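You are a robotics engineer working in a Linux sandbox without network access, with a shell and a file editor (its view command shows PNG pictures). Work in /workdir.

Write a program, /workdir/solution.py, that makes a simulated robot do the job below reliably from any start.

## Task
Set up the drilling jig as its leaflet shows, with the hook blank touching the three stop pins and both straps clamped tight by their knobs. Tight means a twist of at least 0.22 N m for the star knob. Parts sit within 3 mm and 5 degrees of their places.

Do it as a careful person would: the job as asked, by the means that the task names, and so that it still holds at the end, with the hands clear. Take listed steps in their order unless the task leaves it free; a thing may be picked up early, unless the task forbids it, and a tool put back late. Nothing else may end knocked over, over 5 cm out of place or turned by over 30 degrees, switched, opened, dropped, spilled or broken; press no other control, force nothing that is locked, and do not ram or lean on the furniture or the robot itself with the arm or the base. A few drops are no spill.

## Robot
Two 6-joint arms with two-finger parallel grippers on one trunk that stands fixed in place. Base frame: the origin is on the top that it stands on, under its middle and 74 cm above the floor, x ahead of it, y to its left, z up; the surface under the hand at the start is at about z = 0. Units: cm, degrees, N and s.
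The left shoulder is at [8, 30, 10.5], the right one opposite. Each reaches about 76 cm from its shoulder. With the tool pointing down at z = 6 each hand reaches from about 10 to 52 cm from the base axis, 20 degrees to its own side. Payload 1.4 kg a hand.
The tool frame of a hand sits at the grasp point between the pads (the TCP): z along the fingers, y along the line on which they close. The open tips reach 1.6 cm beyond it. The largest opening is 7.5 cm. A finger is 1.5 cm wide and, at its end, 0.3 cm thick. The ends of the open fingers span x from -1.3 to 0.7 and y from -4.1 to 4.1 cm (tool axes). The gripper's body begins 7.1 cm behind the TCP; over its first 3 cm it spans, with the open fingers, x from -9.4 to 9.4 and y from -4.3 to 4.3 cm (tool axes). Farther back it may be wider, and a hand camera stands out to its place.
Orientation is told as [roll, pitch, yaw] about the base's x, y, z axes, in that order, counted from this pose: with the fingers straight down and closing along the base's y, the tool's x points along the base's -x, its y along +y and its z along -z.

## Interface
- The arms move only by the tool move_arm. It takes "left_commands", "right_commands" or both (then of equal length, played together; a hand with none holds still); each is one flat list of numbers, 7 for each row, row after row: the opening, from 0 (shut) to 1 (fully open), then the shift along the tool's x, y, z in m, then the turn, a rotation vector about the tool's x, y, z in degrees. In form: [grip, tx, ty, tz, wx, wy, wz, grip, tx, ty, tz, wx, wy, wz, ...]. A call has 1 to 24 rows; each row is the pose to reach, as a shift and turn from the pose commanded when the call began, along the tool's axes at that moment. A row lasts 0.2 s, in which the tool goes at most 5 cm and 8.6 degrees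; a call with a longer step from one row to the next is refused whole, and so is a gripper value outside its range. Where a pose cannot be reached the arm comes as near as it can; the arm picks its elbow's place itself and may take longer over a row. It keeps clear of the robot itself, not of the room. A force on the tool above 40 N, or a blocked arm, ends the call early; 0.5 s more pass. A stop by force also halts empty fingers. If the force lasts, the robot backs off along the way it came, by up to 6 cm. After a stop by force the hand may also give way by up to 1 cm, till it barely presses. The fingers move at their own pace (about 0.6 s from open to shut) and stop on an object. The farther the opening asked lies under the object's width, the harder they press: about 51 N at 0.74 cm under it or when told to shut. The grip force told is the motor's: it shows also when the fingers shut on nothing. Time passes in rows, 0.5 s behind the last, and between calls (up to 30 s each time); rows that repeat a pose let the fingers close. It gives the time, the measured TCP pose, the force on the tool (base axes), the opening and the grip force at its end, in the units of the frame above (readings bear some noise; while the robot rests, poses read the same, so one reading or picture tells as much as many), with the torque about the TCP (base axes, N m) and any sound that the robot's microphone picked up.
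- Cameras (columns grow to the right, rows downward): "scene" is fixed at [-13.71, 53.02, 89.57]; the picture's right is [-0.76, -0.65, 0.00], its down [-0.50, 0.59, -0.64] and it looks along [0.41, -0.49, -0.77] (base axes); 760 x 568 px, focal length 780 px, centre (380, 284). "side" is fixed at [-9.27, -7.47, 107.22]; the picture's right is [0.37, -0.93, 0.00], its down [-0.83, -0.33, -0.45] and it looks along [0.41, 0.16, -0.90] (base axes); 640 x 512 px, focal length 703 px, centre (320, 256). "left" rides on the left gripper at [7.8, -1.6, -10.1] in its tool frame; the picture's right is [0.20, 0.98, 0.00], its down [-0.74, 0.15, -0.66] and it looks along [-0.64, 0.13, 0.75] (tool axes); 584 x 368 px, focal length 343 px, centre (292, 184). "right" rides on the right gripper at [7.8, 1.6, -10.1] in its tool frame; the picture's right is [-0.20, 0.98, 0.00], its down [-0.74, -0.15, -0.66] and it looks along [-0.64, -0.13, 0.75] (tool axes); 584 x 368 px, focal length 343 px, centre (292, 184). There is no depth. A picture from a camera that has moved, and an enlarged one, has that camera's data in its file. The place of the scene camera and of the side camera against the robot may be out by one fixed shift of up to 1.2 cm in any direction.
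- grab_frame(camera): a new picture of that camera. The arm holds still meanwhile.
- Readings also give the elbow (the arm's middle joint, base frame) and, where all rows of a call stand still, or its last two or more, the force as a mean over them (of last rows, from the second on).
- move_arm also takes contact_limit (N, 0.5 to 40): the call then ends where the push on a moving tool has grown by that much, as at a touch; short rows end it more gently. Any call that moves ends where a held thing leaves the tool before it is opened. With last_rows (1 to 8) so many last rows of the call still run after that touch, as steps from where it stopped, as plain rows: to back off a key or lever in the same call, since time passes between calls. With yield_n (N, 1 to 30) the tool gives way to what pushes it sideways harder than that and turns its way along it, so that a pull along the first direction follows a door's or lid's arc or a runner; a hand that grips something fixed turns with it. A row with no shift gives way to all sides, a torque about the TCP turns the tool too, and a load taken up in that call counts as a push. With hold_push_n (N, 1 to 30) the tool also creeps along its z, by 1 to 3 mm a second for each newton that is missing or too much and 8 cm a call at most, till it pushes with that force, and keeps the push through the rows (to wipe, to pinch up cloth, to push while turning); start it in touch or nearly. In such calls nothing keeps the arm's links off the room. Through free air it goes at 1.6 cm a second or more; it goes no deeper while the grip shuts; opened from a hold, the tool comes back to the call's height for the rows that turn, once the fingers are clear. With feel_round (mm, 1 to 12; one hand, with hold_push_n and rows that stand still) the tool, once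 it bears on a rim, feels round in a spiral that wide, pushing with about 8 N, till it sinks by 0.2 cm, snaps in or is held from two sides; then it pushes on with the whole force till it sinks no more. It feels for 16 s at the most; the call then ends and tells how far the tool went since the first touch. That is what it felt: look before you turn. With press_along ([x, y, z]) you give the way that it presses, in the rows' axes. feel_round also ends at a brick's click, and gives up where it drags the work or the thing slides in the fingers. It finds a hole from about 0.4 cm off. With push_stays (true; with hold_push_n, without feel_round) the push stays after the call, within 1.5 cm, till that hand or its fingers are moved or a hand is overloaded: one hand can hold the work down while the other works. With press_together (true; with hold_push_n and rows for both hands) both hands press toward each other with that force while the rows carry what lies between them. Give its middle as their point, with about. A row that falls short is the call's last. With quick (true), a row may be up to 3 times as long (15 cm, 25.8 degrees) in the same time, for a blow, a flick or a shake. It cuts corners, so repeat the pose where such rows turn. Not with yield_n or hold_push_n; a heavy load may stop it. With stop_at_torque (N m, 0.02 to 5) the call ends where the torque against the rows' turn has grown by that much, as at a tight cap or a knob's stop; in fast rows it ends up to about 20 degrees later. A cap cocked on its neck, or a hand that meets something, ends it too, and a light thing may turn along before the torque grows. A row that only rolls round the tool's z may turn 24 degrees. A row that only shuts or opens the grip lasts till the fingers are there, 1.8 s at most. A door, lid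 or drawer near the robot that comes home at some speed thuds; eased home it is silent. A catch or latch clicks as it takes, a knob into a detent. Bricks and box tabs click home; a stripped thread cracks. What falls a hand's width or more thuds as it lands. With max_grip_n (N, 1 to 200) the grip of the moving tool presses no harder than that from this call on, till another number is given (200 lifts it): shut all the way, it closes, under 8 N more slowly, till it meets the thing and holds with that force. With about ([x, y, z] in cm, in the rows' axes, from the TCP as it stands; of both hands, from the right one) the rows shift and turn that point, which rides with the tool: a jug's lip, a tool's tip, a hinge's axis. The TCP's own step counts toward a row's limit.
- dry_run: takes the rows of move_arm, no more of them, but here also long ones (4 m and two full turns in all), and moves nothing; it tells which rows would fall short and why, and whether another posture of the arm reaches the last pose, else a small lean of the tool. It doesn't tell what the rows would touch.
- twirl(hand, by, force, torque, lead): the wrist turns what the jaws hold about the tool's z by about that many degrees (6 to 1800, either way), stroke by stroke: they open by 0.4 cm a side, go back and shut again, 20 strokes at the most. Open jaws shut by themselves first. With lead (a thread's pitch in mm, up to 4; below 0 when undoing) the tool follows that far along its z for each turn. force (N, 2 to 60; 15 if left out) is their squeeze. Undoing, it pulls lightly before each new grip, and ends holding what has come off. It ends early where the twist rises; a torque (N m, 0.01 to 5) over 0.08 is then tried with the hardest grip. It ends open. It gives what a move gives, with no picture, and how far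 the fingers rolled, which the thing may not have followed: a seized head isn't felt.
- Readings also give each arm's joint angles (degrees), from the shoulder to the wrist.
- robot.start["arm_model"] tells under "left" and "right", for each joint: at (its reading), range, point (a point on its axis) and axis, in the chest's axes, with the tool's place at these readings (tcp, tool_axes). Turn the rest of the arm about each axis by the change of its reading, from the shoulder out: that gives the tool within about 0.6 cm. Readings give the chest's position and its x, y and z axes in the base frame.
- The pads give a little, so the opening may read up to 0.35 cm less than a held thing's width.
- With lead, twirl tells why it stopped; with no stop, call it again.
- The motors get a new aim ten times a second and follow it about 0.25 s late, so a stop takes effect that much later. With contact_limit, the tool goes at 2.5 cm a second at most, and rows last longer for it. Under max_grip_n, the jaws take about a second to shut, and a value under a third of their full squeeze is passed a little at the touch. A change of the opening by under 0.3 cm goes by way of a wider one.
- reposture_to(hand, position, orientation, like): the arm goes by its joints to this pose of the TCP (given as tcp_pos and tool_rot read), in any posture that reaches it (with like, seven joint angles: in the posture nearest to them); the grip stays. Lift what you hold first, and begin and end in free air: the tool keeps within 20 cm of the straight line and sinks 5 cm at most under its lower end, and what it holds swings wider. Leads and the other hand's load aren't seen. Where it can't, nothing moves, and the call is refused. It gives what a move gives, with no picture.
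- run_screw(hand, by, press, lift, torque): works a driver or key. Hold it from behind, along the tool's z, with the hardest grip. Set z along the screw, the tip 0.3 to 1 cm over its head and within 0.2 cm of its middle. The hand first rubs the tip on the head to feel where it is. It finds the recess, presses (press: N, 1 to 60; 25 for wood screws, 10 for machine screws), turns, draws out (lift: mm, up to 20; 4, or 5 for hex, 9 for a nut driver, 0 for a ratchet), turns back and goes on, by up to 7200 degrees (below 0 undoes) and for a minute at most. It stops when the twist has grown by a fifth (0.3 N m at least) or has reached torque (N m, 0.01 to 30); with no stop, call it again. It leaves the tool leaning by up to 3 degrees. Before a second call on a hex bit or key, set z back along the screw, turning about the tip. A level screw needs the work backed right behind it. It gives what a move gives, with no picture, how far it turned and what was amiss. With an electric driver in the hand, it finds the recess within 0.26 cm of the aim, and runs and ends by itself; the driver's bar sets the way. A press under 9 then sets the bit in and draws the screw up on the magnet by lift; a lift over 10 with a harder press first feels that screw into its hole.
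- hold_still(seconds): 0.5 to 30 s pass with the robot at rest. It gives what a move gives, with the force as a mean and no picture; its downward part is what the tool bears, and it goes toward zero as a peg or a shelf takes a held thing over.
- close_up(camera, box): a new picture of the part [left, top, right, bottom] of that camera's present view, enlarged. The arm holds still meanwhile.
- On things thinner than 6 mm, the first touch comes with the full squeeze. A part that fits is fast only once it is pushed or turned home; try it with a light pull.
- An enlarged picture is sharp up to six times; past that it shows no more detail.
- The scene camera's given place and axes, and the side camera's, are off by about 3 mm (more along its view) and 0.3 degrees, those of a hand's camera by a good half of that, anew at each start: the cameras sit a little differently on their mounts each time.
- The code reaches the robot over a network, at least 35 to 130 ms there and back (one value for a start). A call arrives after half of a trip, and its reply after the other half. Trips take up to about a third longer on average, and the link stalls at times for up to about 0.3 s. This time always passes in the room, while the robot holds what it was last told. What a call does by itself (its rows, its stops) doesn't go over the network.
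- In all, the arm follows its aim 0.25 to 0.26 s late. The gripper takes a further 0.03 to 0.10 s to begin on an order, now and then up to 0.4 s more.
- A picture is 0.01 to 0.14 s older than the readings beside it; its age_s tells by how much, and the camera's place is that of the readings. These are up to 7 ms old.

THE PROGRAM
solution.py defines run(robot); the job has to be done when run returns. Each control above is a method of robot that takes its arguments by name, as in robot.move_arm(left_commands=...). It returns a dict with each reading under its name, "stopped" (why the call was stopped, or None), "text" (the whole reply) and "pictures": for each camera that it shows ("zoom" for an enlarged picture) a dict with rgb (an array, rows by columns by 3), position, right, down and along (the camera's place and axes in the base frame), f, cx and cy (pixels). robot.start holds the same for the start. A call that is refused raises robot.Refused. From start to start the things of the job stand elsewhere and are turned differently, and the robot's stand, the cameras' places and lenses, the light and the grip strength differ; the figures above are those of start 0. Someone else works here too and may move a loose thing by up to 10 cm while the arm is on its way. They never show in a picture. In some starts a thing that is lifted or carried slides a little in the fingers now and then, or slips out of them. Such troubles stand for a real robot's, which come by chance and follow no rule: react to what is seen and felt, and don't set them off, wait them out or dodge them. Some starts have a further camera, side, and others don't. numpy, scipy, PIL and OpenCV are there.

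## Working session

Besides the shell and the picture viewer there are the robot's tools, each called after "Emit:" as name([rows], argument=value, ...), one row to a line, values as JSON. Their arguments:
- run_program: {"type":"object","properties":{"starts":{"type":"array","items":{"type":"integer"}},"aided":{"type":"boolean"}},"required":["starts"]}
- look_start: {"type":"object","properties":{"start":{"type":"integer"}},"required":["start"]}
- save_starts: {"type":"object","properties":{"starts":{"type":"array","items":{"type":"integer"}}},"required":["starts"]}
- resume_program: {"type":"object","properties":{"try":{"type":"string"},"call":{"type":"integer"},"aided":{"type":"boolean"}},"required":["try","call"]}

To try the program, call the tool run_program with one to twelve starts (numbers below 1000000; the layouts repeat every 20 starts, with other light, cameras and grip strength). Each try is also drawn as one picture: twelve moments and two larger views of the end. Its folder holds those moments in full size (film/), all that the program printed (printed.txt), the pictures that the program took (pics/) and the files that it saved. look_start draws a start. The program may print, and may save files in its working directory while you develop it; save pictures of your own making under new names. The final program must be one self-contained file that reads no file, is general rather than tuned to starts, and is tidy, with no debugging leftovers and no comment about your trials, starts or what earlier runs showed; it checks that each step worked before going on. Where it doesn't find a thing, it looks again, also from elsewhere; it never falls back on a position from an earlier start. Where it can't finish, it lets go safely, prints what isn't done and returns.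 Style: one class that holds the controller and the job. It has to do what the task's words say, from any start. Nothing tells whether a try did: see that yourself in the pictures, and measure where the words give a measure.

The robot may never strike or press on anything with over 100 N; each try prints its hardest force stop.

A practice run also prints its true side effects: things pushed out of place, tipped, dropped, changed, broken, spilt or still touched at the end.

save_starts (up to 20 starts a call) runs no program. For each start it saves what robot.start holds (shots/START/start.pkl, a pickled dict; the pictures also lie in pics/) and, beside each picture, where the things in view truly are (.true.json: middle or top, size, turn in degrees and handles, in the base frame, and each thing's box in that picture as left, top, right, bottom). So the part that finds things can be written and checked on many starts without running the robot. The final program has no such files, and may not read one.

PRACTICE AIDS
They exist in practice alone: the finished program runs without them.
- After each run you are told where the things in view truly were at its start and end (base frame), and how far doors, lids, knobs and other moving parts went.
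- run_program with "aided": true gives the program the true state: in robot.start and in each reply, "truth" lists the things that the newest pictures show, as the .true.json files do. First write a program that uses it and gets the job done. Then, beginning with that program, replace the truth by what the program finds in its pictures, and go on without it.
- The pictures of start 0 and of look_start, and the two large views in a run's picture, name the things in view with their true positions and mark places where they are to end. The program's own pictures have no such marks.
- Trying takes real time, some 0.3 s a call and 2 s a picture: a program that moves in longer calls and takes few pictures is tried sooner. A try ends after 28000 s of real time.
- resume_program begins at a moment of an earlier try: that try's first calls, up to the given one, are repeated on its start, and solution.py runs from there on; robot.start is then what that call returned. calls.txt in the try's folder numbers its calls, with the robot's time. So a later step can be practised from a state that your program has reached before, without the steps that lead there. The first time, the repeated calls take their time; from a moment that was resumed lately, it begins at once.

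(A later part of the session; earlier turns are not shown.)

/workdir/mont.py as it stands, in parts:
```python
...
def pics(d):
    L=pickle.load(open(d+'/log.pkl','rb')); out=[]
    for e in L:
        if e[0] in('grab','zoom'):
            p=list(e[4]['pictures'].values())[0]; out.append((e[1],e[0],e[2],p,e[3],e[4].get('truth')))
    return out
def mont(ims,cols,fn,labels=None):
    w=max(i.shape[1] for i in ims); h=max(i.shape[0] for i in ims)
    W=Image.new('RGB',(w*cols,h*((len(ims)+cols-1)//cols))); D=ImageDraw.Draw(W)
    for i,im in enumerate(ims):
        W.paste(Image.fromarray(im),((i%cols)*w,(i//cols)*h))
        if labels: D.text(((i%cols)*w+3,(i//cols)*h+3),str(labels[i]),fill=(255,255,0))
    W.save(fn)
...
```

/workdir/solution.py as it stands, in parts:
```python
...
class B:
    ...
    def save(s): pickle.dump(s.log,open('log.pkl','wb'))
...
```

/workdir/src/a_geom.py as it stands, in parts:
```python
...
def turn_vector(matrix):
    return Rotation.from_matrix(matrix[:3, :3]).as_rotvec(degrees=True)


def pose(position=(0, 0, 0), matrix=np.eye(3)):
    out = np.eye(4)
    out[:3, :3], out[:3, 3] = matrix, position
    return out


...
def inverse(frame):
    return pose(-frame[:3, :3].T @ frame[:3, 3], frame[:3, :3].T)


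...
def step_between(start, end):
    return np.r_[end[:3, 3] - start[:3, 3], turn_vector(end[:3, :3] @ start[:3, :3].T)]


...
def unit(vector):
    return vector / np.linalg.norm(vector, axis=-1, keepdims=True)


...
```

```bash
cd /workdir && cat > lay.py <<'E'
import json,pickle,glob,numpy as np
def truth(s):
    out={}
    for f in sorted(glob.glob(f'shots/{s}/pics/*.true.json')):
        for t in json.load(open(f))['things']:
            out[(t['name'],tuple(t['centre']))]=t
    return list(out.values())
if __name__=='__main__':
  for s in range(20):
    T=truth(s); st=pickle.load(open(f'shots/{s}/start.pkl','rb'))
    g=lambda n:[(*t['centre'],t['yaw'],t['tilt']) for t in T if t['name']==n]
    print(s,'plate',[x[:2] for x in g('jig plate')],'blank',g('hook blank'),'sb',[x[:3] for x in g('small drill bush')],'lb',[x[:3] for x in g('large drill bush')],'blk',g('heel block'),'cams',list(st['pictures']),np.round(st['pictures']['scene']['position']),round(st['pictures']['scene']['f']), st['left_tcp_pos'],st['right_tcp_pos'])
E
python3 lay.py
```

```text
0 plate [(34.7, 4.0)] blank [(34.5, 30.5, 2.2, -87.0, 0)] sb [(43.7, -13.4, 2.2)] lb [(17.8, 5.2, 1.0)] blk [(46.7, -20.4, 2.5, -56.0, 0), (49.7, -30.7, 2.5, -140.0, 0)] cams ['scene', 'right', 'left', 'side'] [-14.  53.  90.] 780 [39.67, 29.58, 11.52] [39.78, -29.55, 12.03]
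1 plate [(34.8, 14.0)] blank [(34.5, 40.5, 2.2, -87.0, 0)] sb [(21.9, 6.6, 2.2)] lb [(41.7, -26.8, 2.2)] blk [(50.1, -18.4, 2.5, -58.0, 0), (17.3, -4.5, 1.9, 40.0, 9)] cams ['scene', 'right', 'left', 'side'] [-13.  77. 121.] 780 [39.77, 29.59, 11.45] [39.76, -29.57, 12.04]
2 plate [(34.7, 9.0)] blank [(32.7, 35.6, 2.2, 102.0, 0)] sb [(19.9, -8.2, 1.0)] lb [(16.5, -3.0, 1.0)] blk [(48.6, -32.5, 2.5, 121.0, 0), (46.5, -18.1, 2.5, -128.0, 0)] cams ['scene', 'right', 'left', 'side'] [-26.  95. 102.] 780 [39.7, 29.54, 11.02] [39.81, -29.61, 12.98]
3 plate [(34.7, 14.0)] blank [(34.5, 40.5, 2.2, -87.0, 0)] sb [(25.1, -26.3, 2.2)] lb [(18.6, 17.1, 1.0)] blk [(47.0, -18.9, 2.5, 26.0, 0), (21.8, -19.3, 2.5, 12.0, 0)] cams ['scene', 'right', 'left', 'side'] [-14.  74. 120.] 780 [39.76, 29.58, 11.42] [39.77, -29.61, 12.08]
4 plate [(34.7, 4.0)] blank [(33.1, 38.6, 2.2, -88.0, 0)] sb [(40.2, -36.8, 2.2)] lb [(49.9, -33.5, 2.2)] blk [(57.8, -27.2, 2.5, 5.0, 0), (46.5, -21.3, 2.5, 170.0, 0)] cams ['scene', 'right', 'left', 'side'] [-4. 66. 81.] 624 [39.53, 29.57, 11.76] [39.56, -29.62, 12.32]
5 plate [(34.7, 4.0)] blank [(35.8, 31.7, 2.2, -83.0, 0)] sb [(21.1, 4.4, 2.2)] lb [(25.4, -18.4, 2.2)] blk [(46.1, -21.8, 2.5, 128.0, 0), (27.0, -41.2, 2.1, -39.0, 11)] cams ['scene', 'right', 'left', 'side'] [-2. 64. 75.] 679 [39.72, 29.62, 11.55] [39.75, -29.63, 12.07]
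6 plate [(29.7, -1.0)] blank [(28.8, 33.6, 2.2, -68.0, 0)] sb [(45.9, -14.4, 2.2)] lb [(31.9, -46.4, 1.0)] blk [(43.0, -21.0, 2.5, -94.0, 0), (46.7, -34.6, 2.5, 146.0, 0)] cams ['scene', 'right', 'left', 'side'] [-20.  64. 120.] 780 [39.72, 29.59, 12.6] [39.92, -29.58, 12.66]
7 plate [(34.7, 4.0)] blank [(31.8, 35.1, 2.2, -91.0, 0)] sb [(54.6, -29.6, 2.2)] lb [(18.4, 8.4, 1.0)] blk [(18.3, -20.3, 2.0, 24.0, 11), (48.3, -33.6, 2.5, -176.0, 0)] cams ['scene', 'right', 'left', 'side'] [-8. 48. 96.] 764 [39.63, 29.56, 11.59] [39.6, -29.6, 12.18]
8 plate [(34.7, 4.0)] blank [(33.0, 36.3, 2.2, 91.0, 0)] sb [(21.4, -35.7, 2.2)] lb [(17.5, -5.9, 1.0)] blk [(48.2, -19.7, 2.5, -82.0, 0), (46.1, -28.4, 2.5, -5.0, 0)] cams ['scene', 'right', 'left', 'side'] [-49.  89.  79.] 780 [39.7, 29.54, 11.53] [39.69, -29.62, 12.03]
9 plate [(34.7, 9.0)] blank [(33.1, 42.1, 2.2, 96.0, 0)] sb [(15.6, -10.2, 1.0)] lb [(33.6, -32.1, 2.2)] blk [(46.3, -10.4, 2.5, 128.0, 0), (48.6, -26.9, 2.5, 45.0, 0)] cams ['scene', 'right', 'left', 'side'] [62. 58. 91.] 580 [39.75, 29.57, 11.37] [39.68, -29.6, 12.04]
10 plate [] blank [(36.2, 9.7, 2.2, -86.0, 0)] sb [(30.5, -30.9, 2.2)] lb [(21.7, -58.8, 2.2)] blk [(47.4, -38.8, 2.5, 104.0, 0), (55.4, -51.0, 2.5, -133.0, 0)] cams ['scene', 'right', 'left', 'side'] [ 6. 36. 99.] 636 [39.77, 29.5, 11.49] [18.78, -62.84, 11.86]
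11 plate [(34.7, 4.0)] blank [(34.2, 38.7, 2.2, 97.0, 0)] sb [(19.9, -25.9, 1.0)] lb [(18.6, 7.1, 1.0)] blk [(36.0, -41.1, 2.0, 99.0, 14), (51.8, -28.1, 2.5, -178.0, 0)] cams ['scene', 'right', 'left', 'side'] [-54.  78. 149.] 780 [39.59, 29.67, 11.56] [39.66, -29.61, 12.14]
12 plate [(29.7, 4.0)] blank [(29.5, 30.5, 2.2, -87.0, 0)] sb [(41.6, -21.0, 2.2)] lb [(18.6, -40.8, 1.1)] blk [(52.1, -29.6, 2.5, 44.0, 0), (35.7, -38.2, 2.5, -81.0, 0)] cams ['scene', 'right', 'left', 'side'] [-14.  40.  93.] 780 [39.64, 29.57, 11.81] [39.7, -29.63, 12.08]
13 plate [(34.7, 4.0)] blank [(34.5, 30.5, 2.2, -87.0, 0)] sb [(45.1, -38.5, 2.2)] lb [(27.6, -23.0, 2.2)] blk [(48.1, -14.3, 2.5, 87.0, 0), (56.3, -26.3, 2.5, 79.0, 0)] cams ['scene', 'right', 'left', 'side'] [48. 65. 79.] 585 [39.73, 29.57, 11.47] [39.74, -29.62, 12.03]
14 plate [(34.7, 14.0)] blank [(34.5, 40.5, 2.2, -87.0, 0)] sb [(45.4, -8.3, 2.2)] lb [(41.6, -26.3, 2.2)] blk [(31.4, -31.0, 2.1, 147.0, 11), (56.0, -21.5, 2.5, -40.0, 0)] cams ['scene', 'right', 'left', 'side'] [-9.  0. 62.] 293 [39.79, 29.63, 11.64] [39.54, -29.58, 12.21]
15 plate [(34.7, 4.0)] blank [(34.5, 30.5, 2.2, -87.0, 0)] sb [(32.0, -38.6, 2.2)] lb [(16.4, -17.6, 1.0)] blk [(48.2, -12.4, 2.5, 94.0, 0), (45.4, -31.8, 2.5, 21.0, 0)] cams ['scene', 'right', 'left', 'side'] [43. 55. 89.] 558 [39.65, 29.58, 11.51] [39.68, -29.6, 12.07]
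16 plate [(34.7, 4.0)] blank [(34.5, 30.5, 2.2, -87.0, 0)] sb [(51.2, -4.5, 2.2)] lb [(49.4, -14.3, 2.2)] blk [(45.2, -36.0, 2.5, 100.0, 0), (55.4, -26.1, 2.5, -57.0, 0)] cams ['scene', 'right', 'left', 'side'] [ 21.  75. 120.] 780 [39.84, 29.61, 11.38] [39.67, -29.59, 12.08]
17 plate [(34.7, 14.0)] blank [(34.5, 40.5, 2.2, -87.0, 0)] sb [(23.3, -19.6, 2.2)] lb [(17.4, -10.4, 1.0)] blk [(48.0, -6.0, 2.5, -94.0, 0), (48.1, -23.9, 2.5, 74.0, 0)] cams ['scene', 'right', 'left', 'side'] [-19.  64.  83.] 740 [39.62, 29.55, 11.49] [39.81, -29.63, 12.01]
18 plate [(34.7, -6.0)] blank [(31.5, 27.7, 2.2, -94.0, 0)] sb [(27.4, -46.3, 2.2)] lb [(18.6, -5.2, 1.0)] blk [(16.7, -24.0, 1.3, -24.0, 0), (47.9, -40.3, 2.5, 117.0, 0)] cams ['scene', 'right', 'left', 'side'] [-17. -47.  94.] 682 [39.66, 29.62, 11.48] [39.69, -29.6, 12.06]
19 plate [(34.7, 4.0)] blank [(34.5, 30.5, 2.2, -87.0, 0)] sb [(22.1, -17.6, 2.2)] lb [(21.5, -33.0, 2.2)] blk [(49.1, -14.8, 2.5, -4.0, 0), (48.9, -30.7, 2.5, 162.0, 0)] cams ['scene', 'right', 'left', 'side'] [-17.  51.  87.] 727 [39.75, 29.55, 12.77] [39.84, -29.71, 12.73]
```

```bash
cd /workdir && python3 -c "
from mont import *
P=pics('runs/003_start0')
for i,q in enumerate(P): print(i,q[0],q[1],q[2],q[3]['rgb'].shape)
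P=pics('runs/002_start0')
for i,q in enumerate(P): print(i,q[0],q[1],q[2],q[3]['rgb'].shape)
" | head -60; ls runs/002_start0/pics | head -30; cat runs/005_start0/printed.txt | head -70
```

```text
0 left grab  (368, 584, 3)
1 left grab  (368, 584, 3)
2 left grab  (368, 584, 3)
3 left grab  (368, 584, 3)
4 left grab  (368, 584, 3)
5 left grab  (368, 584, 3)
6 left grab  (368, 584, 3)
7 left grab  (368, 584, 3)
8 left grab  (368, 584, 3)
9 left grab  (368, 584, 3)
10 right grab  (368, 584, 3)
11 right grab  (368, 584, 3)
12 right grab  (368, 584, 3)
13 right grab  (368, 584, 3)
14 right grab  (368, 584, 3)
15 right grab  (368, 584, 3)
16 scene grab  (568, 760, 3)
000_left.json
000_left.png
000_right.json
000_right.png
000_scene.json
000_scene.png
000_side.json
000_side.png
001_zoom.json
001_zoom.png
002_zoom.json
002_zoom.png
003_zoom.json
003_zoom.png
004_zoom.json
004_zoom.png
005_zoom.json
005_zoom.png
006_zoom.json
006_zoom.png
007_zoom.json
007_zoom.png
008_zoom.json
008_zoom.png
009_zoom.json
009_zoom.png
010_zoom.json
010_zoom.png
011_zoom.json
011_zoom.png
go t 2.4 [-0.29  0.08  0.02] [-0.4, 0.6, -0.4] F [0.7, 0.7, -0.3] [35.0, 16.3, 0.0, 89.4, 74.7, 89.3, 34.6]
hold t 4.0 [-0.29  0.06  0.02] [-0.4, 0.6, -0.4] F [-1.6, 1.4, 0.2] [35.0, 16.3, 0.0, 89.3, 74.7, 89.3, 34.6]
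hold t 5.6 [-0.29  0.06  0.02] [-0.4, 0.6, -0.4] F [-1.1, 1.5, 0.4] [35.0, 16.3, 0.0, 89.3, 74.7, 89.3, 34.6]
hold t 7.2 [-0.29  0.06  0.03] [-0.4, 0.6, -0.4] F [-1.7, 1.8, 0.0] [35.0, 16.3, 0.0, 89.3, 74.7, 89.3, 34.6]
hold t 8.8 [-0.28  0.06  0.03] [-0.4, 0.6, -0.4] F [-1.3, 0.6, -0.6] [35.0, 16.3, 0.0, 89.3, 74.7, 89.3, 34.6]
hold t 10.4 [-0.28  0.05  0.03] [-0.4, 0.6, -0.4] F [-1.9, 1.2, -1.5] [35.0, 16.3, 0.0, 89.3, 74.7, 89.3, 34.6]
 back from t 11.8 [ 0.08 -0.01 -0.09] [-0.3, 0.8, -0.3] F [4.5, -2.4, 1.7] [34.8, 17.2, 0.0, 88.5, 74.8, 89.3, 34.5]
  dith0 t 15.0 [-0.16 -0.11 -0.13] [-0.4, 0.6, -0.3] F [0.8, -0.8, 0.2] [35.2, 16.7, 0.0, 89.2, 74.4, 89.3, 34.9]
 back from t 16.4 [-0.18  0.03 -0.04] [-0.6, 0.3, -0.3] F [-3.8, 3.4, -2.2] [35.0, 16.1, 0.0, 89.6, 74.1, 89.3, 34.6]
  dith0 t 19.6 [-0.14 -0.01 -0.12] [-0.4, 0.6, -0.3] F [-1.1, 1.5, -0.7] [35.0, 16.6, 0.0, 89.2, 74.4, 89.3, 34.7]
 back from t 21.0 [-0.08 -0.25  0.28] [-0.6, 0.3, -0.3] F [1.8, -1.0, 1.6] [35.3, 16.6, 0.0, 88.3, 75.0, 89.3, 35.0]
  dith0 t 24.2 [-0.12 -0.08  0.01] [-0.5, 0.5, -0.2] F [-2.3, 2.6, -1.3] [35.1, 16.6, 0.0, 89.0, 74.5, 89.3, 34.9]
 back from t 25.6 [-0.08 -0.06 -0.26] [-0.4, 0.7, -0.2] F [-1.8, 1.4, -1.8] [35.0, 16.8, 0.0, 89.4, 74.1, 89.3, 34.9]
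  dith0 t 28.8 [-0.18  0.   -0.21] [-0.3, 0.8, -0.4] F [-0.1, -0.2, -0.3] [35.1, 16.8, 0.0, 89.3, 74.4, 89.3, 34.7]
 back from t 30.2 [-0.1   0.   -0.23] [-0.1, 0.6, -0.2] F [4.3, -2.8, 0.9] [35.1, 16.8, 0.0, 89.3, 74.3, 89.6, 34.8]
  dith1 t 33.5 [-0.15 -0.01 -0.1 ] [-0.1, 0.4, -0.2] F [-1.0, 1.1, -0.7] [35.2, 16.6, 0.0, 89.2, 74.4, 89.7, 35.0]
 back from t 34.9 [-0.03 -0.04  0.12] [-0.4, -0.2, -0.4] F [-2.9, 1.9, -1.0] [35.2, 16.2, 0.0, 89.1, 74.3, 89.7, 34.8]
  dith1 t 38.1 [-0.07 -0.02  0.15] [-0.2, 0.1, 0.0] F [-1.5, 0.8, -0.7] [35.1, 16.4, 0.0, 88.9, 74.6, 89.7, 35.1]
 back from t 39.5 [ 0.   -0.04  0.1 ] [-0.3, -0.1, 0.1] F [1.4, -1.2, 1.1] [35.1, 16.4, 0.0, 89.0, 74.4, 89.8, 35.2]
  dith1 t 42.7 [0.06 0.03 0.09] [-0.2, 0.1, -0.1] F [0.2, 0.0, 0.4] [35.0, 16.6, 0.0, 88.8, 74.6, 89.8, 34.9]
 back from t 44.1 [-0.03  0.09 -0.21] [0.0, 0.4, -0.1] F [-5.0, 3.5, -3.3] [35.0, 16.7, 0.0, 89.3, 74.3, 89.8, 35.0]
  dith1 t 47.3 [-0.07  0.03 -0.01] [0.0, 0.3, -0.2] F [0.1, 0.5, 0.3] [35.1, 16.7, 0.0, 88.9, 74.7, 89.8, 34.9]
 back from t 48.7 [ 0.16  0.04 -0.1 ] [0.3, 0.7, -0.2] F [3.1, -3.1, 1.3] [34.9, 17.5, 0.0, 88.2, 75.1, 89.8, 34.7]
  dith2 t 51.9 [-0.09  0.06 -0.29] [0.3, 0.6, 0.1] F [0.1, -0.9, 0.5] [35.1, 17.0, 0.0, 89.2, 74.5, 89.9, 35.3]
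 back from t 53.3 [-0.1   0.27  0.  ] [-0.3, -0.2, 0.1] F [-1.9, 1.5, -1.0] [34.8, 15.7, 0.0, 90.0, 73.9, 89.9, 34.9]
  dith2 t 56.5 [ 0.   -0.04 -0.05] [-0.1, -0.1, 0.1] F [0.9, 0.6, -0.3] [35.1, 16.4, 0.0, 89.2, 74.2, 89.9, 35.3]
 back from t 57.9 [ 0.03 -0.03  0.05] [-0.2, -0.1, 0.2] F [4.1, -3.7, 2.0] [35.1, 16.4, 0.0, 89.0, 74.4, 89.9, 35.3]
  dith2 t 61.1 [-0.09  0.02 -0.04] [0.1, 0.2, 0.0] F [0.1, 0.3, -0.9] [35.2, 16.6, 0.0, 89.1, 74.6, 89.9, 35.2]
 back from t 62.6 [-0.27  0.14 -0.46] [0.3, 0.6, 0.0] F [-1.0, 0.7, -3.6] [35.2, 16.5, 0.0, 90.1, 74.0, 89.9, 35.2]
  dith2 t 65.8 [-0.02  0.01 -0.04] [0.0, 0.1, -0.1] F [0.2, 1.0, 0.8] [35.1, 16.5, 0.0, 89.1, 74.4, 89.9, 35.0]
 back from t 67.2 [ 0.07  0.04 -0.4 ] [0.2, 0.4, -0.2] F [5.2, -3.5, 1.7] [35.0, 17.1, 0.0, 89.3, 74.1, 89.9, 34.8]
  dith3 t 70.4 [ 0.03 -0.03  0.05] [0.0, 0.1, 0.0] F [0.7, -0.4, 0.1] [35.1, 16.7, 0.0, 88.6, 74.7, 89.9, 35.1]
 back from t 71.8 [0.02 0.13 0.14] [-0.2, -0.1, 0.0] F [-2.7, 2.8, -2.6] [34.9, 16.2, 0.0, 89.1, 74.5, 89.9, 34.9]
  dith3 t 75.0 [-0.05  0.02 -0.02] [0.0, 0.2, -0.2] F [-1.1, 0.6, 0.6] [35.2, 16.6, 0.0, 89.0, 74.6, 89.9, 35.0]
 back from t 76.4 [-0.02 -0.01  0.25] [0.0, 0.1, -0.2] F [2.3, -0.5, 1.6] [35.2, 16.6, 0.0, 88.4, 75.1, 89.9, 35.0]
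  dith3 t 79.6 [-0.14 -0.07  0.09] [0.0, 0.2, -0.2] F [-0.3, 0.2, 0.1] [35.4, 16.6, 0.0, 88.7, 74.8, 89.9, 35.1]
 back from t 81.0 [-0.14  0.04 -0.13] [0.1, 0.3, -0.1] F [-2.9, 1.5, -2.2] [35.2, 16.6, 0.0, 89.3, 74.4, 89.9, 35.1]
  dith3 t 84.2 [ 0.05 -0.05  0.06] [-0.2, -0.1, -0.1] F [-0.2, 0.0, 1.1] [35.2, 16.6, 0.0, 88.8, 74.4, 89.9, 35.1]
down t 85.0 [ 0.08 -0.1   0.17] [-0.2, -0.2, 0.0] F [3.0, -3.3, 2.4] [35.2, 16.5, 0.0, 89.7, 73.5, 89.9, 35.1]
down t 85.9 [-0.01 -0.03  0.14] [-0.1, -0.1, -0.1] F [1.6, -1.1, 0.6] [35.2, 16.6, 0.0, 90.9, 72.4, 89.9, 35.1]
down t 86.7 [ 0.04 -0.09  0.31] [-0.3, -0.2, -0.1] F [-0.3, -0.3, 1.4] [35.2, 16.6, 0.0, 91.6, 71.5, 89.9, 35.1]
down t 87.5 [ 0.07 -0.07  0.25] [-0.3, -0.3, 0.0] F [0.0, -1.2, 1.3] [35.1, 16.6, 0.0, 92.9, 70.1, 89.9, 35.1]
down t 88.3 [-0.02 -0.04  0.21] [-0.3, -0.3, 0.0] F [1.4, -0.6, 1.5] [35.2, 16.6, 0.0, 94.2, 68.8, 89.9, 35.2]
down t 89.1 [ 0.07 -0.07  0.45] [-0.5, -0.5, 0.0] F [2.2, -1.2, 2.1] [35.2, 16.6, 0.0, 94.6, 68.1, 89.9, 35.1]
down t 89.8 [ 0.07 -0.12  0.46] [-0.5, -0.6, 0.0] F [0.7, -0.2, 1.7] [35.2, 16.7, 0.0, 95.7, 66.9, 89.9, 35.2]
down t 90.7 [ 0.05 -0.13  0.49] [-0.5, -0.6, -0.1] F [1.8, -1.3, 1.7] [35.3, 16.9, 0.0, 96.5, 65.9, 89.9, 35.2]
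hold t 92.3 [ 0.05 -0.12  0.47] [-0.5, -0.5, -0.1] F [-0.2, -0.2, 1.7] [35.2, 16.9, 0.0, 96.5, 65.9, 89.9, 35.2]
hold t 93.9 [ 0.05 -0.12  0.46] [-0.5, -0.5, -0.1] F [-0.1, -0.5, 2.2] [35.2, 16.9, 0.0, 96.5, 65.9, 89.9, 35.2]
hold t 95.5 [ 0.04 -0.11  0.45] [-0.5, -0.5, -0.1] F [0.6, 0.1, 1.1] [35.2, 16.9, 0.0, 96.6, 65.9, 89.9, 35.2]
up t 96.5 [-0.06  0.06 -0.33] [0.2, 0.5, 0.0] F [-1.8, 0.2, -2.7] [35.1, 16.9, 0.0, 89.4, 74.3, 89.9, 35.1]
every row is in reachTraceback (most recent call last):
  File "<string>", line 5, in <module>
    P=pics('runs/002_start0')
  File "/workdir/mont.py", line 4, in pics
    L=pickle.load(open(d+'/log.pkl','rb')); out=[]
                  ~~~~^^^^^^^^^^^^^^^^^^^
FileNotFoundError: [Errno 2] No such file or directory: 'runs/002_start0/log.pkl'
```

```bash
cd /workdir && python3 -c "
from mont import *
P=pics('runs/004_start0')
H=[q for q in P if q[0] in('left','right')]
print(len(H))
mont([np.clip(255*(q[3]['rgb']/255)**0.7,0,255).astype(np.uint8) for q in H[::6]][:9],3,'tmp/a.png',[str(q[4][q[0]+'_tcp_pos'])+str(q[4][q[0]+'_tool_rot']) for q in H[::6]][:9])
"; ls runs/002_start0/pics | wc -l
```

```text
44
30
```

View /workdir/tmp/a.png

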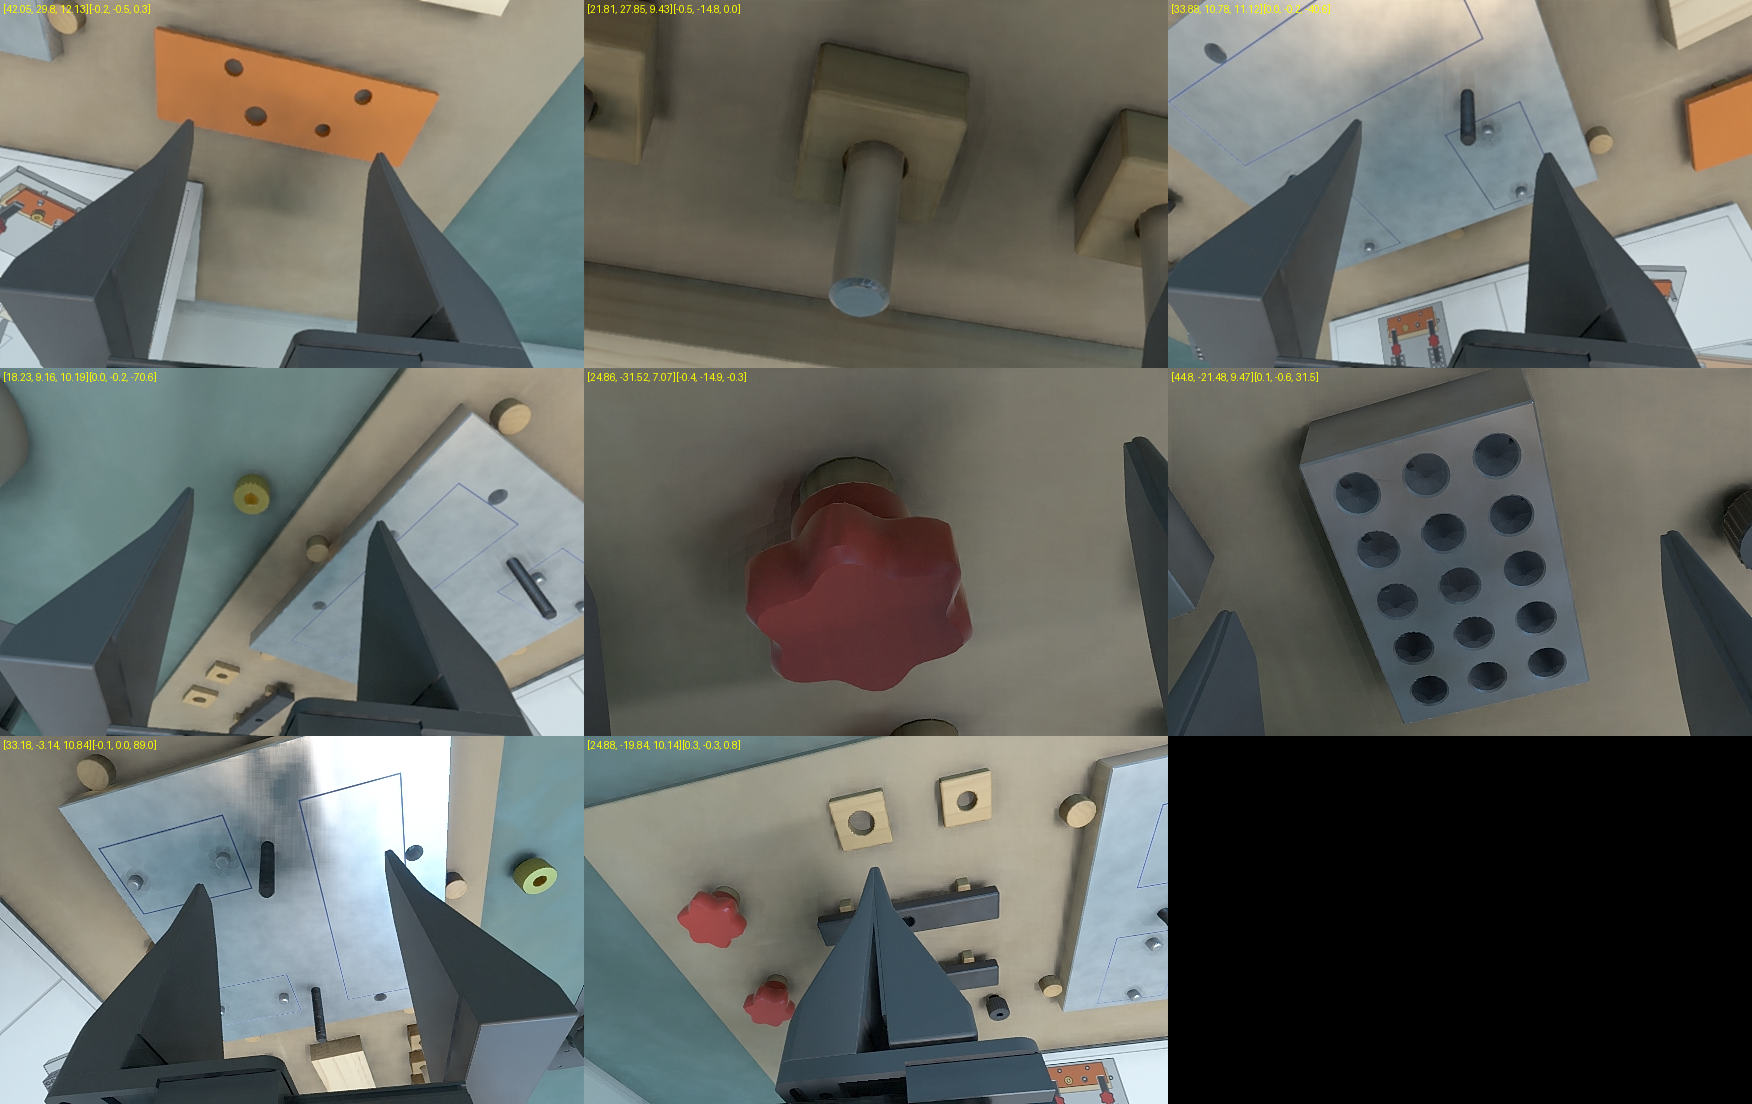

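```bash
cd /workdir && cat > src/c_arm.py <<'E'


# ---------------------------------------------------------------- arms
# A posture is (swing, shoulder, elbow, wrist pitch, wrist yaw, roll), counted alike for both arms.

ARM_FOOT = {"left": np.array([6.0, 30.0, 10.5]), "right": np.array([6.0, -30.0, 10.5])}
UPPER_ARM, FOREARM, ELBOW_BEND = 26.4, np.hypot(24.5, 6.0), np.degrees(np.arctan2(6.0, 24.5))
WRIST_DROP, TOOL_ASIDE, TOOL_LENGTH = 7.4, 4.4, 16.63
JOINT_LOW, JOINT_HIGH = np.array([-120, -60, 20, -88, -45, -118.0]), np.array([120, 110, 165, 88, 45, 118.0])
FINGERS_DOWN = np.diag([-1.0, 1.0, -1.0])


def cross(a, b):
    return np.array([a[1] * b[2] - a[2] * b[1], a[2] * b[0] - a[0] * b[2], a[0] * b[1] - a[1] * b[0]])


def posture_for(hand, tool):
    """The posture that puts the tool at this pose, or None where the arm is too short."""
    ahead, along = tool[:3, 0], tool[:3, 2]
    wrist = tool[:3, 3] - TOOL_ASIDE * ahead - TOOL_LENGTH * along - ARM_FOOT[hand]
    swing = np.arctan2(wrist[1], wrist[0])
    out, side = np.array([np.cos(swing), np.sin(swing), 0]), np.array([-np.sin(swing), np.cos(swing), 0])
    hinge = unit(cross(along, side))
    knuckle = wrist - WRIST_DROP * cross(side, hinge)
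    radius, height = knuckle @ out - 2.0, knuckle[2]
    span = np.hypot(radius, height)
    if not 8 < span < UPPER_ARM + FOREARM - 0.05:
        return None
    shoulder = np.arctan2(radius, height) - np.arccos((UPPER_ARM ** 2 + span ** 2 - FOREARM ** 2) / (2 * UPPER_ARM * span))
    elbow = np.pi - np.arccos((UPPER_ARM ** 2 + FOREARM ** 2 - span ** 2) / (2 * UPPER_ARM * FOREARM)) + np.radians(ELBOW_BEND)
    pitch = np.pi + np.arctan2(-hinge[2], hinge @ out) - shoulder - elbow
    roll = np.arctan2(-ahead @ cross(along, hinge), -ahead @ hinge)
    return np.degrees([swing, shoulder, elbow, pitch, np.arcsin(along @ side), roll])


def linkage(hand, posture):
    """The tool's pose, and a point on each joint's axis with that axis, in this posture."""
    swing, shoulder, elbow, pitch, yaw, roll = np.radians(posture)
    out, side = np.array([np.cos(swing), np.sin(swing), 0]), np.array([-np.sin(swing), np.cos(swing), 0])
    slope, dip = shoulder + elbow - np.radians(ELBOW_BEND), shoulder + elbow + pitch - np.pi
    points = [ARM_FOOT[hand], ARM_FOOT[hand] + 2.0 * out]
    points.append(points[1] + UPPER_ARM * (out * np.sin(shoulder) + Z * np.cos(shoulder)))
    points.append(points[2] + FOREARM * (out * np.sin(slope) + Z * np.cos(slope)))
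    hinge = out * np.cos(dip) - Z * np.sin(dip)
    drop = cross(side, hinge)
    wrist = points[3] + WRIST_DROP * drop
    along = drop * np.cos(yaw) + side * np.sin(yaw)
    ahead = -hinge * np.cos(roll) - cross(along, hinge) * np.sin(roll)
    tool = pose(wrist + TOOL_ASIDE * ahead + TOOL_LENGTH * along, np.array([ahead, cross(along, ahead), along]).T)
    return Record(tool=tool, points=np.array(points + [wrist, wrist]), axes=np.array([Z, side, side, side, hinge, along]))


def slack_of(posture):
    """How many degrees the posture keeps from the nearest joint limit."""
    return -90.0 if posture is None else min((posture - JOINT_LOW).min(), (JOINT_HIGH - posture).min())


def joint_effects(chain):
    """The tool's shift and turn for one degree of each joint, as columns."""
    return np.c_[np.radians(np.cross(chain.axes, chain.tool[:3, 3] - chain.points)), chain.axes].T
E
cat > exp1.py <<'E'
import pickle
def reading(r,h): return pose(r[h+'_tcp_pos'],Rotation.from_euler('xyz',r[h+'_tool_rot'],degrees=True).as_matrix()@FINGERS_DOWN)
def run(robot):
    L=[]; rng=np.random.default_rng(0)
    cmd={h:reading(robot.start,h) for h in ARM_FOOT}
    def go(Q,tag):
        rows={h:[] for h in Q}; q0={h:posture_for(h,cmd[h]) for h in Q}
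        n=int(max(np.abs(Q[h]-q0[h]).max() for h in Q)//4)+1
        for h in Q:
            for i in range(1,n+1):
                T=linkage(h,q0[h]+(Q[h]-q0[h])*i/n).tool; D=inverse(cmd[h])@T
                rows[h]+=[1.,*(D[:3,3]/100),*turn_vector(D)]
            cmd[h]=T
        r=robot.move_arm(left_commands=[float(x) for x in rows['left']],right_commands=[float(x) for x in rows['right']]); L.append((tag,Q,r))
    for k,(x,z) in enumerate([(30,9),(45,8)]):
        Q0={h:posture_for(h,pose((x,ARM_FOOT[h][1]*0.8,z),FINGERS_DOWN)) for h in ARM_FOOT}
        go(Q0,'go')
        s=np.array([1,-1,1,1,1,1.])
        for a in list(np.arange(0,1.5,.15))+list(np.arange(1.5,-1.5,-.15))+list(np.arange(-1.5,1.51,.15)):
            go({h:Q0[h]+a*s for h in Q0},'sweep%d'%k)
        for i in range(30):
            go({h:Q0[h]+rng.normal(size=6)*0.8 for h in Q0},'rand%d'%k)
    pickle.dump(L,open('log.pkl','wb'))
E
cat src/a_geom.py src/c_arm.py exp1.py > solution.py && python3 -c "
exec(open('solution.py').read())
import pickle
s=pickle.load(open('shots/10/start.pkl','rb'))
for h in ARM_FOOT:
    T=reading(s,h); q=posture_for(h,T); print(q.round(2),s[h+'_joint angles'],step_between(T,linkage(h,q).tool).round(4))
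q=np.array([20,30,70,60,12,-50.]); print(posture_for('left',linkage('left',q).tool)); print(joint_effects(linkage('left',q)).round(3)); print(np.array([step_between(linkage('left',q).tool,linkage('left',q+e*.01).tool)*100 for e in np.eye(6)]).T.round(3))
print([(j['range']) for j in s['arm_model']['left']['joints']] if 'joints' in s['arm_model']['left'] else s['arm_model']['left'])
"
```

```text
[-0.54 25.36 75.9  79.53 -0.51 -0.44] [0.5, 25.3, 0.0, 76.0, 79.5, 89.5, 0.4] [ 0.  0. -0.  0.  0. -0.]
[-62.13  21.68  80.21  77.86  -0.59 -62.03] [-62.2, 21.7, 0.0, 80.2, 77.8, 90.6, -62.0] [0. 0. 0. 0. 0. 0.]
[ 20.  30.  70.  60.  12. -50.]
[[-0.278  0.011 -0.364 -0.391 -0.102 -0.072]
 [ 0.754  0.004 -0.133 -0.142  0.278  0.025]
 [ 0.    -0.769 -0.538 -0.099  0.003 -0.01 ]
 [ 0.    -0.342 -0.342 -0.342  0.883  0.243]
 [ 0.     0.94   0.94   0.94   0.321  0.31 ]
 [ 1.     0.     0.     0.     0.342 -0.919]]
[[-0.278  0.011 -0.364 -0.391 -0.102 -0.072]
 [ 0.754  0.004 -0.133 -0.142  0.278  0.025]
 [ 0.    -0.769 -0.538 -0.099  0.003 -0.01 ]
 [-0.    -0.342 -0.342 -0.342  0.883  0.243]
 [ 0.     0.94   0.94   0.94   0.321  0.31 ]
 [ 1.     0.     0.    -0.     0.342 -0.919]]
{'at': [0.52, 25.31, 0.0, 75.99, 79.45, 89.5, 0.4], 'range': [[-148.0, 173.0], [-88.0, 118.0], [0.0, 0.0], [2.0, 175.0], [-88.0, 88.0], [2.0, 178.0], [-118.0, 118.0]], 'point': [[6.0, 30.0, -4.09], [8.0, 29.98, 0.0], [8.0, 29.98, 0.0], [19.28, 29.88, 23.87], [44.48, 29.65, 24.96], [48.34, 29.61, 17.5], [44.34, 29.62, 14.03]], 'axis': [[0.0, 0.0, -1.0], [0.0091, 1.0, 0.0], [0.0, 0.0, 0.0], [0.0091, 1.0, 0.0], [0.0091, 1.0, 0.0], [0.9999, -0.0091, -0.0131], [0.0131, 0.0086, 0.9999]], 'slides': [False, False, False, False, False, False, False], 'tcp': [39.77, 29.52, 0.99], 'tool_axes': [[-0.9999, 0.0021, 0.0131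], [0.002, 1.0, -0.0086], [-0.0131, -0.0086, -0.9999]]}
```

Emit:
run_program(starts=[0,3,4])

```text
start 0: the program ran to its end; ended at 139 s after 164 calls; force stops 0; side effects: none; picture: runs/006_start0/film.png
truly, at the start (base frame, cm): stop pin middle [26.0, 22.5, 3.5], turned -90.0 degrees; stop pin middle [26.0, 28.0, 3.5], turned -90.0 degrees; stop pin middle [26.0, 33.5, 3.5], turned -90.0 degrees; hook blank middle [34.5, 30.5, 2.2], turned -87.0 degrees; drilling template middle [44.5, 30.5, 2.5], turned -90.0 degrees; small drill bush middle [43.7, -13.4, 2.2], turned -9.0 degrees; large drill bush middle [17.8, 5.2, 1.0], turned -83.0 degrees; heel block middle [46.7, -20.4, 2.5], turned -56.0 degrees; clamp strap middle [31.8, -19.5, 2.7], turned 0.0 degrees; heel block middle [49.7, -30.7, 2.5], turned -140.0 degrees; clamp strap middle [38.6, -19.5, 2.7], turned 0.0 degrees; star knob middle [28.5, -31.5, 3.3], turned -90.0 degrees; star knob middle [37.5, -31.5, 3.3], turned -90.0 degrees; jig plate middle [34.7, 4.0, 4.4], turned -90.0 degrees; drilling jig project board middle [47.0, 4.0, 1.4], turned -90.0 degrees; drilling jig leaflet middle [63.2, 4.0, 14.5], turned -90.0 degrees
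truly, at the end (base frame, cm): stop pin middle [26.0, 22.5, 3.5], turned -90.0 degrees; stop pin middle [26.0, 28.0, 3.5], turned -90.0 degrees; stop pin middle [26.0, 33.5, 3.5], turned -90.0 degrees; hook blank middle [34.5, 30.5, 2.2], turned -87.0 degrees; drilling template middle [44.5, 30.5, 2.5], turned -90.0 degrees; small drill bush middle [43.7, -13.4, 2.2], turned -9.0 degrees; large drill bush middle [17.8, 5.2, 1.0], turned -83.0 degrees; heel block middle [46.7, -20.4, 2.5], turned -56.0 degrees; clamp strap middle [31.8, -19.5, 2.7], turned 0.0 degrees; heel block middle [49.7, -30.7, 2.5], turned -140.0 degrees; clamp strap middle [38.6, -19.5, 2.7], turned 0.0 degrees; star knob middle [28.5, -31.5, 3.3], turned -90.0 degrees; star knob middle [37.5, -31.5, 3.3], turned -90.0 degrees; drilling jig project board middle [47.0, 4.0, 1.4], turned -90.0 degrees; jig plate middle [34.7, 4.0, 4.4], turned -90.0 degrees; drilling jig leaflet middle [63.2, 4.0, 14.5], turned -90.0 degrees

start 3: the program ran to its end; ended at 129 s after 164 calls; force stops 0; side effects: none; picture: runs/006_start3/film.png
truly, at the start (base frame, cm): stop pin middle [26.0, 32.5, 3.5], turned -90.0 degrees; stop pin middle [26.0, 38.0, 3.5], turned -90.0 degrees; stop pin middle [26.0, 43.5, 3.5], turned -90.0 degrees; hook blank middle [34.5, 40.5, 2.2], turned -87.0 degrees; drilling template middle [44.5, 40.5, 2.5], turned -90.0 degrees; small drill bush middle [25.1, -26.3, 2.2], turned -167.0 degrees; large drill bush middle [18.6, 17.1, 1.0], turned 168.0 degrees; heel block middle [47.0, -18.9, 2.5], turned 26.0 degrees; clamp strap middle [31.8, -9.5, 2.7], turned 0.0 degrees; heel block middle [21.8, -19.3, 2.5], turned 12.0 degrees; clamp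 strap middle [38.6, -9.5, 2.7], turned 0.0 degrees; star knob middle [28.5, -21.5, 3.3], turned -90.0 degrees; star knob middle [37.5, -21.5, 3.3], turned -90.0 degrees; jig plate middle [34.7, 14.0, 4.4], turned -90.0 degrees; drilling jig project board middle [47.0, 14.0, 1.4], turned -90.0 degrees; drilling jig leaflet middle [63.2, 14.0, 14.5], turned -90.0 degrees
truly, at the end (base frame, cm): stop pin middle [26.0, 32.5, 3.5], turned -90.0 degrees; stop pin middle [26.0, 38.0, 3.5], turned -90.0 degrees; stop pin middle [26.0, 43.5, 3.5], turned -90.0 degrees; hook blank middle [34.5, 40.5, 2.2], turned -87.0 degrees; drilling template middle [44.5, 40.5, 2.5], turned -90.0 degrees; small drill bush middle [25.1, -26.3, 2.2], turned -167.0 degrees; large drill bush middle [18.6, 17.1, 1.0], turned 168.0 degrees; heel block middle [47.0, -18.9, 2.5], turned 26.0 degrees; clamp strap middle [31.8, -9.5, 2.7], turned 0.0 degrees; heel block middle [21.8, -19.3, 2.5], turned 12.0 degrees; clamp strap middle [38.6, -9.5, 2.7], turned 0.0 degrees; star knob middle [28.5, -21.5, 3.3], turned -90.0 degrees; star knob middle [37.5, -21.5, 3.3], turned -90.0 degrees; drilling jig project board middle [47.0, 14.0, 1.4], turned -90.0 degrees; jig plate middle [34.7, 14.0, 4.4], turned -90.0 degrees; drilling jig leaflet middle [63.2, 14.0, 14.5], turned -90.0 degrees

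start 4: the program ran to its end; ended at 130 s after 164 calls; force stops 0; side effects: none; picture: runs/006_start4/film.png
truly, at the start (base frame, cm): stop pin middle [26.0, 22.5, 3.5], turned -90.0 degrees; stop pin middle [26.0, 28.0, 3.5], turned -90.0 degrees; stop pin middle [26.0, 33.5, 3.5], turned -90.0 degrees; hook blank middle [33.1, 38.6, 2.2], turned -88.0 degrees; drilling template middle [44.5, 30.5, 2.5], turned -90.0 degrees; small drill bush middle [40.2, -36.8, 2.2], turned 49.0 degrees; large drill bush middle [49.9, -33.5, 2.2], turned 161.0 degrees; heel block middle [57.8, -27.2, 2.5], turned 5.0 degrees; clamp strap middle [31.8, -19.5, 2.7], turned 0.0 degrees; heel block middle [46.5, -21.3, 2.5], turned 170.0 degrees; clamp strap middle [38.6, -19.5, 2.7], turned 0.0 degrees; star knob middle [28.5, -31.5, 3.3], turned -90.0 degrees; star knob middle [37.5, -31.5, 3.3], turned -90.0 degrees; jig plate middle [34.7, 4.0, 4.4], turned -90.0 degrees; drilling jig project board middle [47.0, 4.0, 1.4], turned -90.0 degrees; drilling jig leaflet middle [63.2, 4.0, 14.5], turned -90.0 degrees
truly, at the end (base frame, cm): stop pin middle [26.0, 22.5, 3.5], turned -90.0 degrees; stop pin middle [26.0, 28.0, 3.5], turned -90.0 degrees; stop pin middle [26.0, 33.5, 3.5], turned -90.0 degrees; hook blank middle [33.1, 38.6, 2.2], turned -88.0 degrees; drilling template middle [44.5, 30.5, 2.5], turned -90.0 degrees; small drill bush middle [40.2, -36.8, 2.2], turned 49.0 degrees; large drill bush middle [49.9, -33.5, 2.2], turned 161.0 degrees; heel block middle [57.8, -27.2, 2.5], turned 5.0 degrees; clamp strap middle [31.8, -19.5, 2.7], turned 0.0 degrees; heel block middle [46.5, -21.3, 2.5], turned 170.0 degrees; clamp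 strap middle [38.6, -19.5, 2.7], turned 0.0 degrees; star knob middle [28.5, -31.5, 3.3], turned -90.0 degrees; star knob middle [37.5, -31.5, 3.3], turned -90.0 degrees; drilling jig project board middle [47.0, 4.0, 1.4], turned -90.0 degrees; jig plate middle [34.7, 4.0, 4.4], turned -90.0 degrees; drilling jig leaflet middle [63.2, 4.0, 14.5], turned -90.0 degrees
```

```bash
cd /workdir && python3 -c "import matplotlib; print(matplotlib.__version__)"; cat > t4.py <<'E'
exec(open('solution.py').read())
from PIL import Image, ImageDraw
W=Image.new('RGB',(6*260,6*200),'white'); D=ImageDraw.Draw(W); row=0
for s in (0,3,4):
  L=pickle.load(open(f'runs/006_start{s}/log.pkl','rb'))
  for k in (0,1):
    for h,col in (('left','red'),('right','blue')):
        E=[e for e in L if e[0]=='sweep%d'%k]; c=np.array([e[1][h] for e in E]); sg=1 if h=='right' else -1
        q=np.array([posture_for(h,reading(e[2],h)) for e in E]); 
        ja=np.array([e[2][h+'_joint angles'] for e in E]); qj=np.c_[sg*ja[:,0],ja[:,1],ja[:,3],ja[:,4],sg*(90-ja[:,5]),sg*ja[:,6]]
        c0=c[0]
        for j in range(6):
            pts=[(j*260+130+(a-c0[j])*70,row*200+100-(b-q[:,j].mean())*55) for a,b in zip(c[:,j],q[:,j])]
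            D.line(pts,fill=col)
            for p in pts: D.ellipse([p[0]-1,p[1]-1,p[0]+1,p[1]+1],fill=col)
        print(s,k,h,'q-qj sd',(q-qj).std(0).round(3),(q-qj).mean(0).round(2),'half band',(((c-q)[45:].mean(0)-(c-q)[25:31].mean(0))/2).round(2),'mid',(((c-q)[45:].mean(0)+(c-q)[25:31].mean(0))/2).round(2))
    row+=1
W.save('tmp/a.png')
E
python3 t4.py
```

```text
0 0 left q-qj sd [0.038 0.042 0.045 0.044 0.039 0.048] [-0.   -0.01  0.01  0.01  0.01  0.01] half band [ 0.08 -0.34  0.23  0.28  0.49  0.17] mid [ 0.   -0.08 -0.13  0.09  0.04  0.09]
0 0 right q-qj sd [0.032 0.046 0.042 0.041 0.035 0.047] [ 0.01  0.   -0.   -0.    0.   -0.01] half band [ 0.21 -0.28  0.24  0.31  0.35  0.33] mid [-0.02 -0.09 -0.01  0.03  0.    0.03]
0 1 left q-qj sd [0.038 0.055 0.074 0.064 0.048 0.048] [ 0.01  0.02 -0.03  0.02 -0.    0.  ] half band [ 0.19 -0.61  0.18  0.17  0.41  0.34] mid [-0.09 -0.12 -0.22 -0.03  0.13 -0.04]
0 1 right q-qj sd [0.032 0.057 0.075 0.056 0.044 0.042] [-0.01 -0.    0.01 -0.    0.01 -0.01] half band [ 0.18 -0.74  0.34  0.04  0.42  0.25] mid [-0.02 -0.26  0.26 -0.13  0.03  0.  ]
3 0 left q-qj sd [0.042 0.046 0.046 0.045 0.034 0.045] [ 0.    0.    0.    0.01 -0.01  0.  ] half band [ 0.13 -0.41  0.3   0.28  0.44  0.26] mid [ 0.07 -0.05 -0.1   0.01 -0.03  0.06]
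3 0 right q-qj sd [0.043 0.051 0.05  0.038 0.041 0.051] [ 0.    0.01 -0.02  0.02 -0.   -0.01] half band [ 0.1  -0.41  0.44  0.23  0.4   0.26] mid [-0.07 -0.06  0.01 -0.13  0.05  0.  ]
3 1 left q-qj sd [0.035 0.042 0.078 0.058 0.035 0.043] [ 0.01 -0.01  0.   -0.   -0.01  0.  ] half band [ 0.16 -0.76  0.32  0.03  0.44  0.17] mid [ 0.    0.02 -0.39  0.18  0.04  0.06]
3 1 right q-qj sd [0.034 0.045 0.084 0.053 0.039 0.041] [ 0.01  0.01 -0.01 -0.   -0.   -0.  ] half band [ 0.17 -0.5   0.05  0.37  0.38  0.3 ] mid [-0.04 -0.25  0.23 -0.26  0.04 -0.05]
4 0 left q-qj sd [0.037 0.041 0.05  0.045 0.038 0.048] [-0.   -0.01 -0.01 -0.   -0.   -0.  ] half band [ 0.19 -0.32  0.28  0.33  0.37  0.31] mid [-0.07 -0.13 -0.02 -0.06  0.11 -0.  ]
4 0 right q-qj sd [0.04  0.049 0.06  0.045 0.036 0.042] [-0.    0.   -0.01  0.01  0.   -0.  ] half band [ 0.12 -0.36  0.32  0.33  0.39  0.26] mid [-0.    0.02 -0.1   0.05  0.05 -0.03]
4 1 left q-qj sd [0.034 0.047 0.081 0.063 0.045 0.041] [-0.    0.01 -0.02  0.02  0.   -0.01] half band [ 0.19 -0.64  0.07  0.22  0.44  0.28] mid [ 0.02 -0.11 -0.21 -0.03  0.05  0.01]
4 1 right q-qj sd [0.037 0.047 0.077 0.06  0.031 0.039] [ 0.   -0.01 -0.    0.   -0.01 -0.  ] half band [ 0.18 -0.62  0.19  0.1   0.52  0.25] mid [-0.07 -0.13 -0.03  0.03  0.02 -0.13]Traceback (most recent call last):
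  File "<string>", line 1, in <module>
    import matplotlib; print(matplotlib.__version__)
    ^^^^^^^^^^^^^^^^^
ModuleNotFoundError: No module named 'matplotlib'
```

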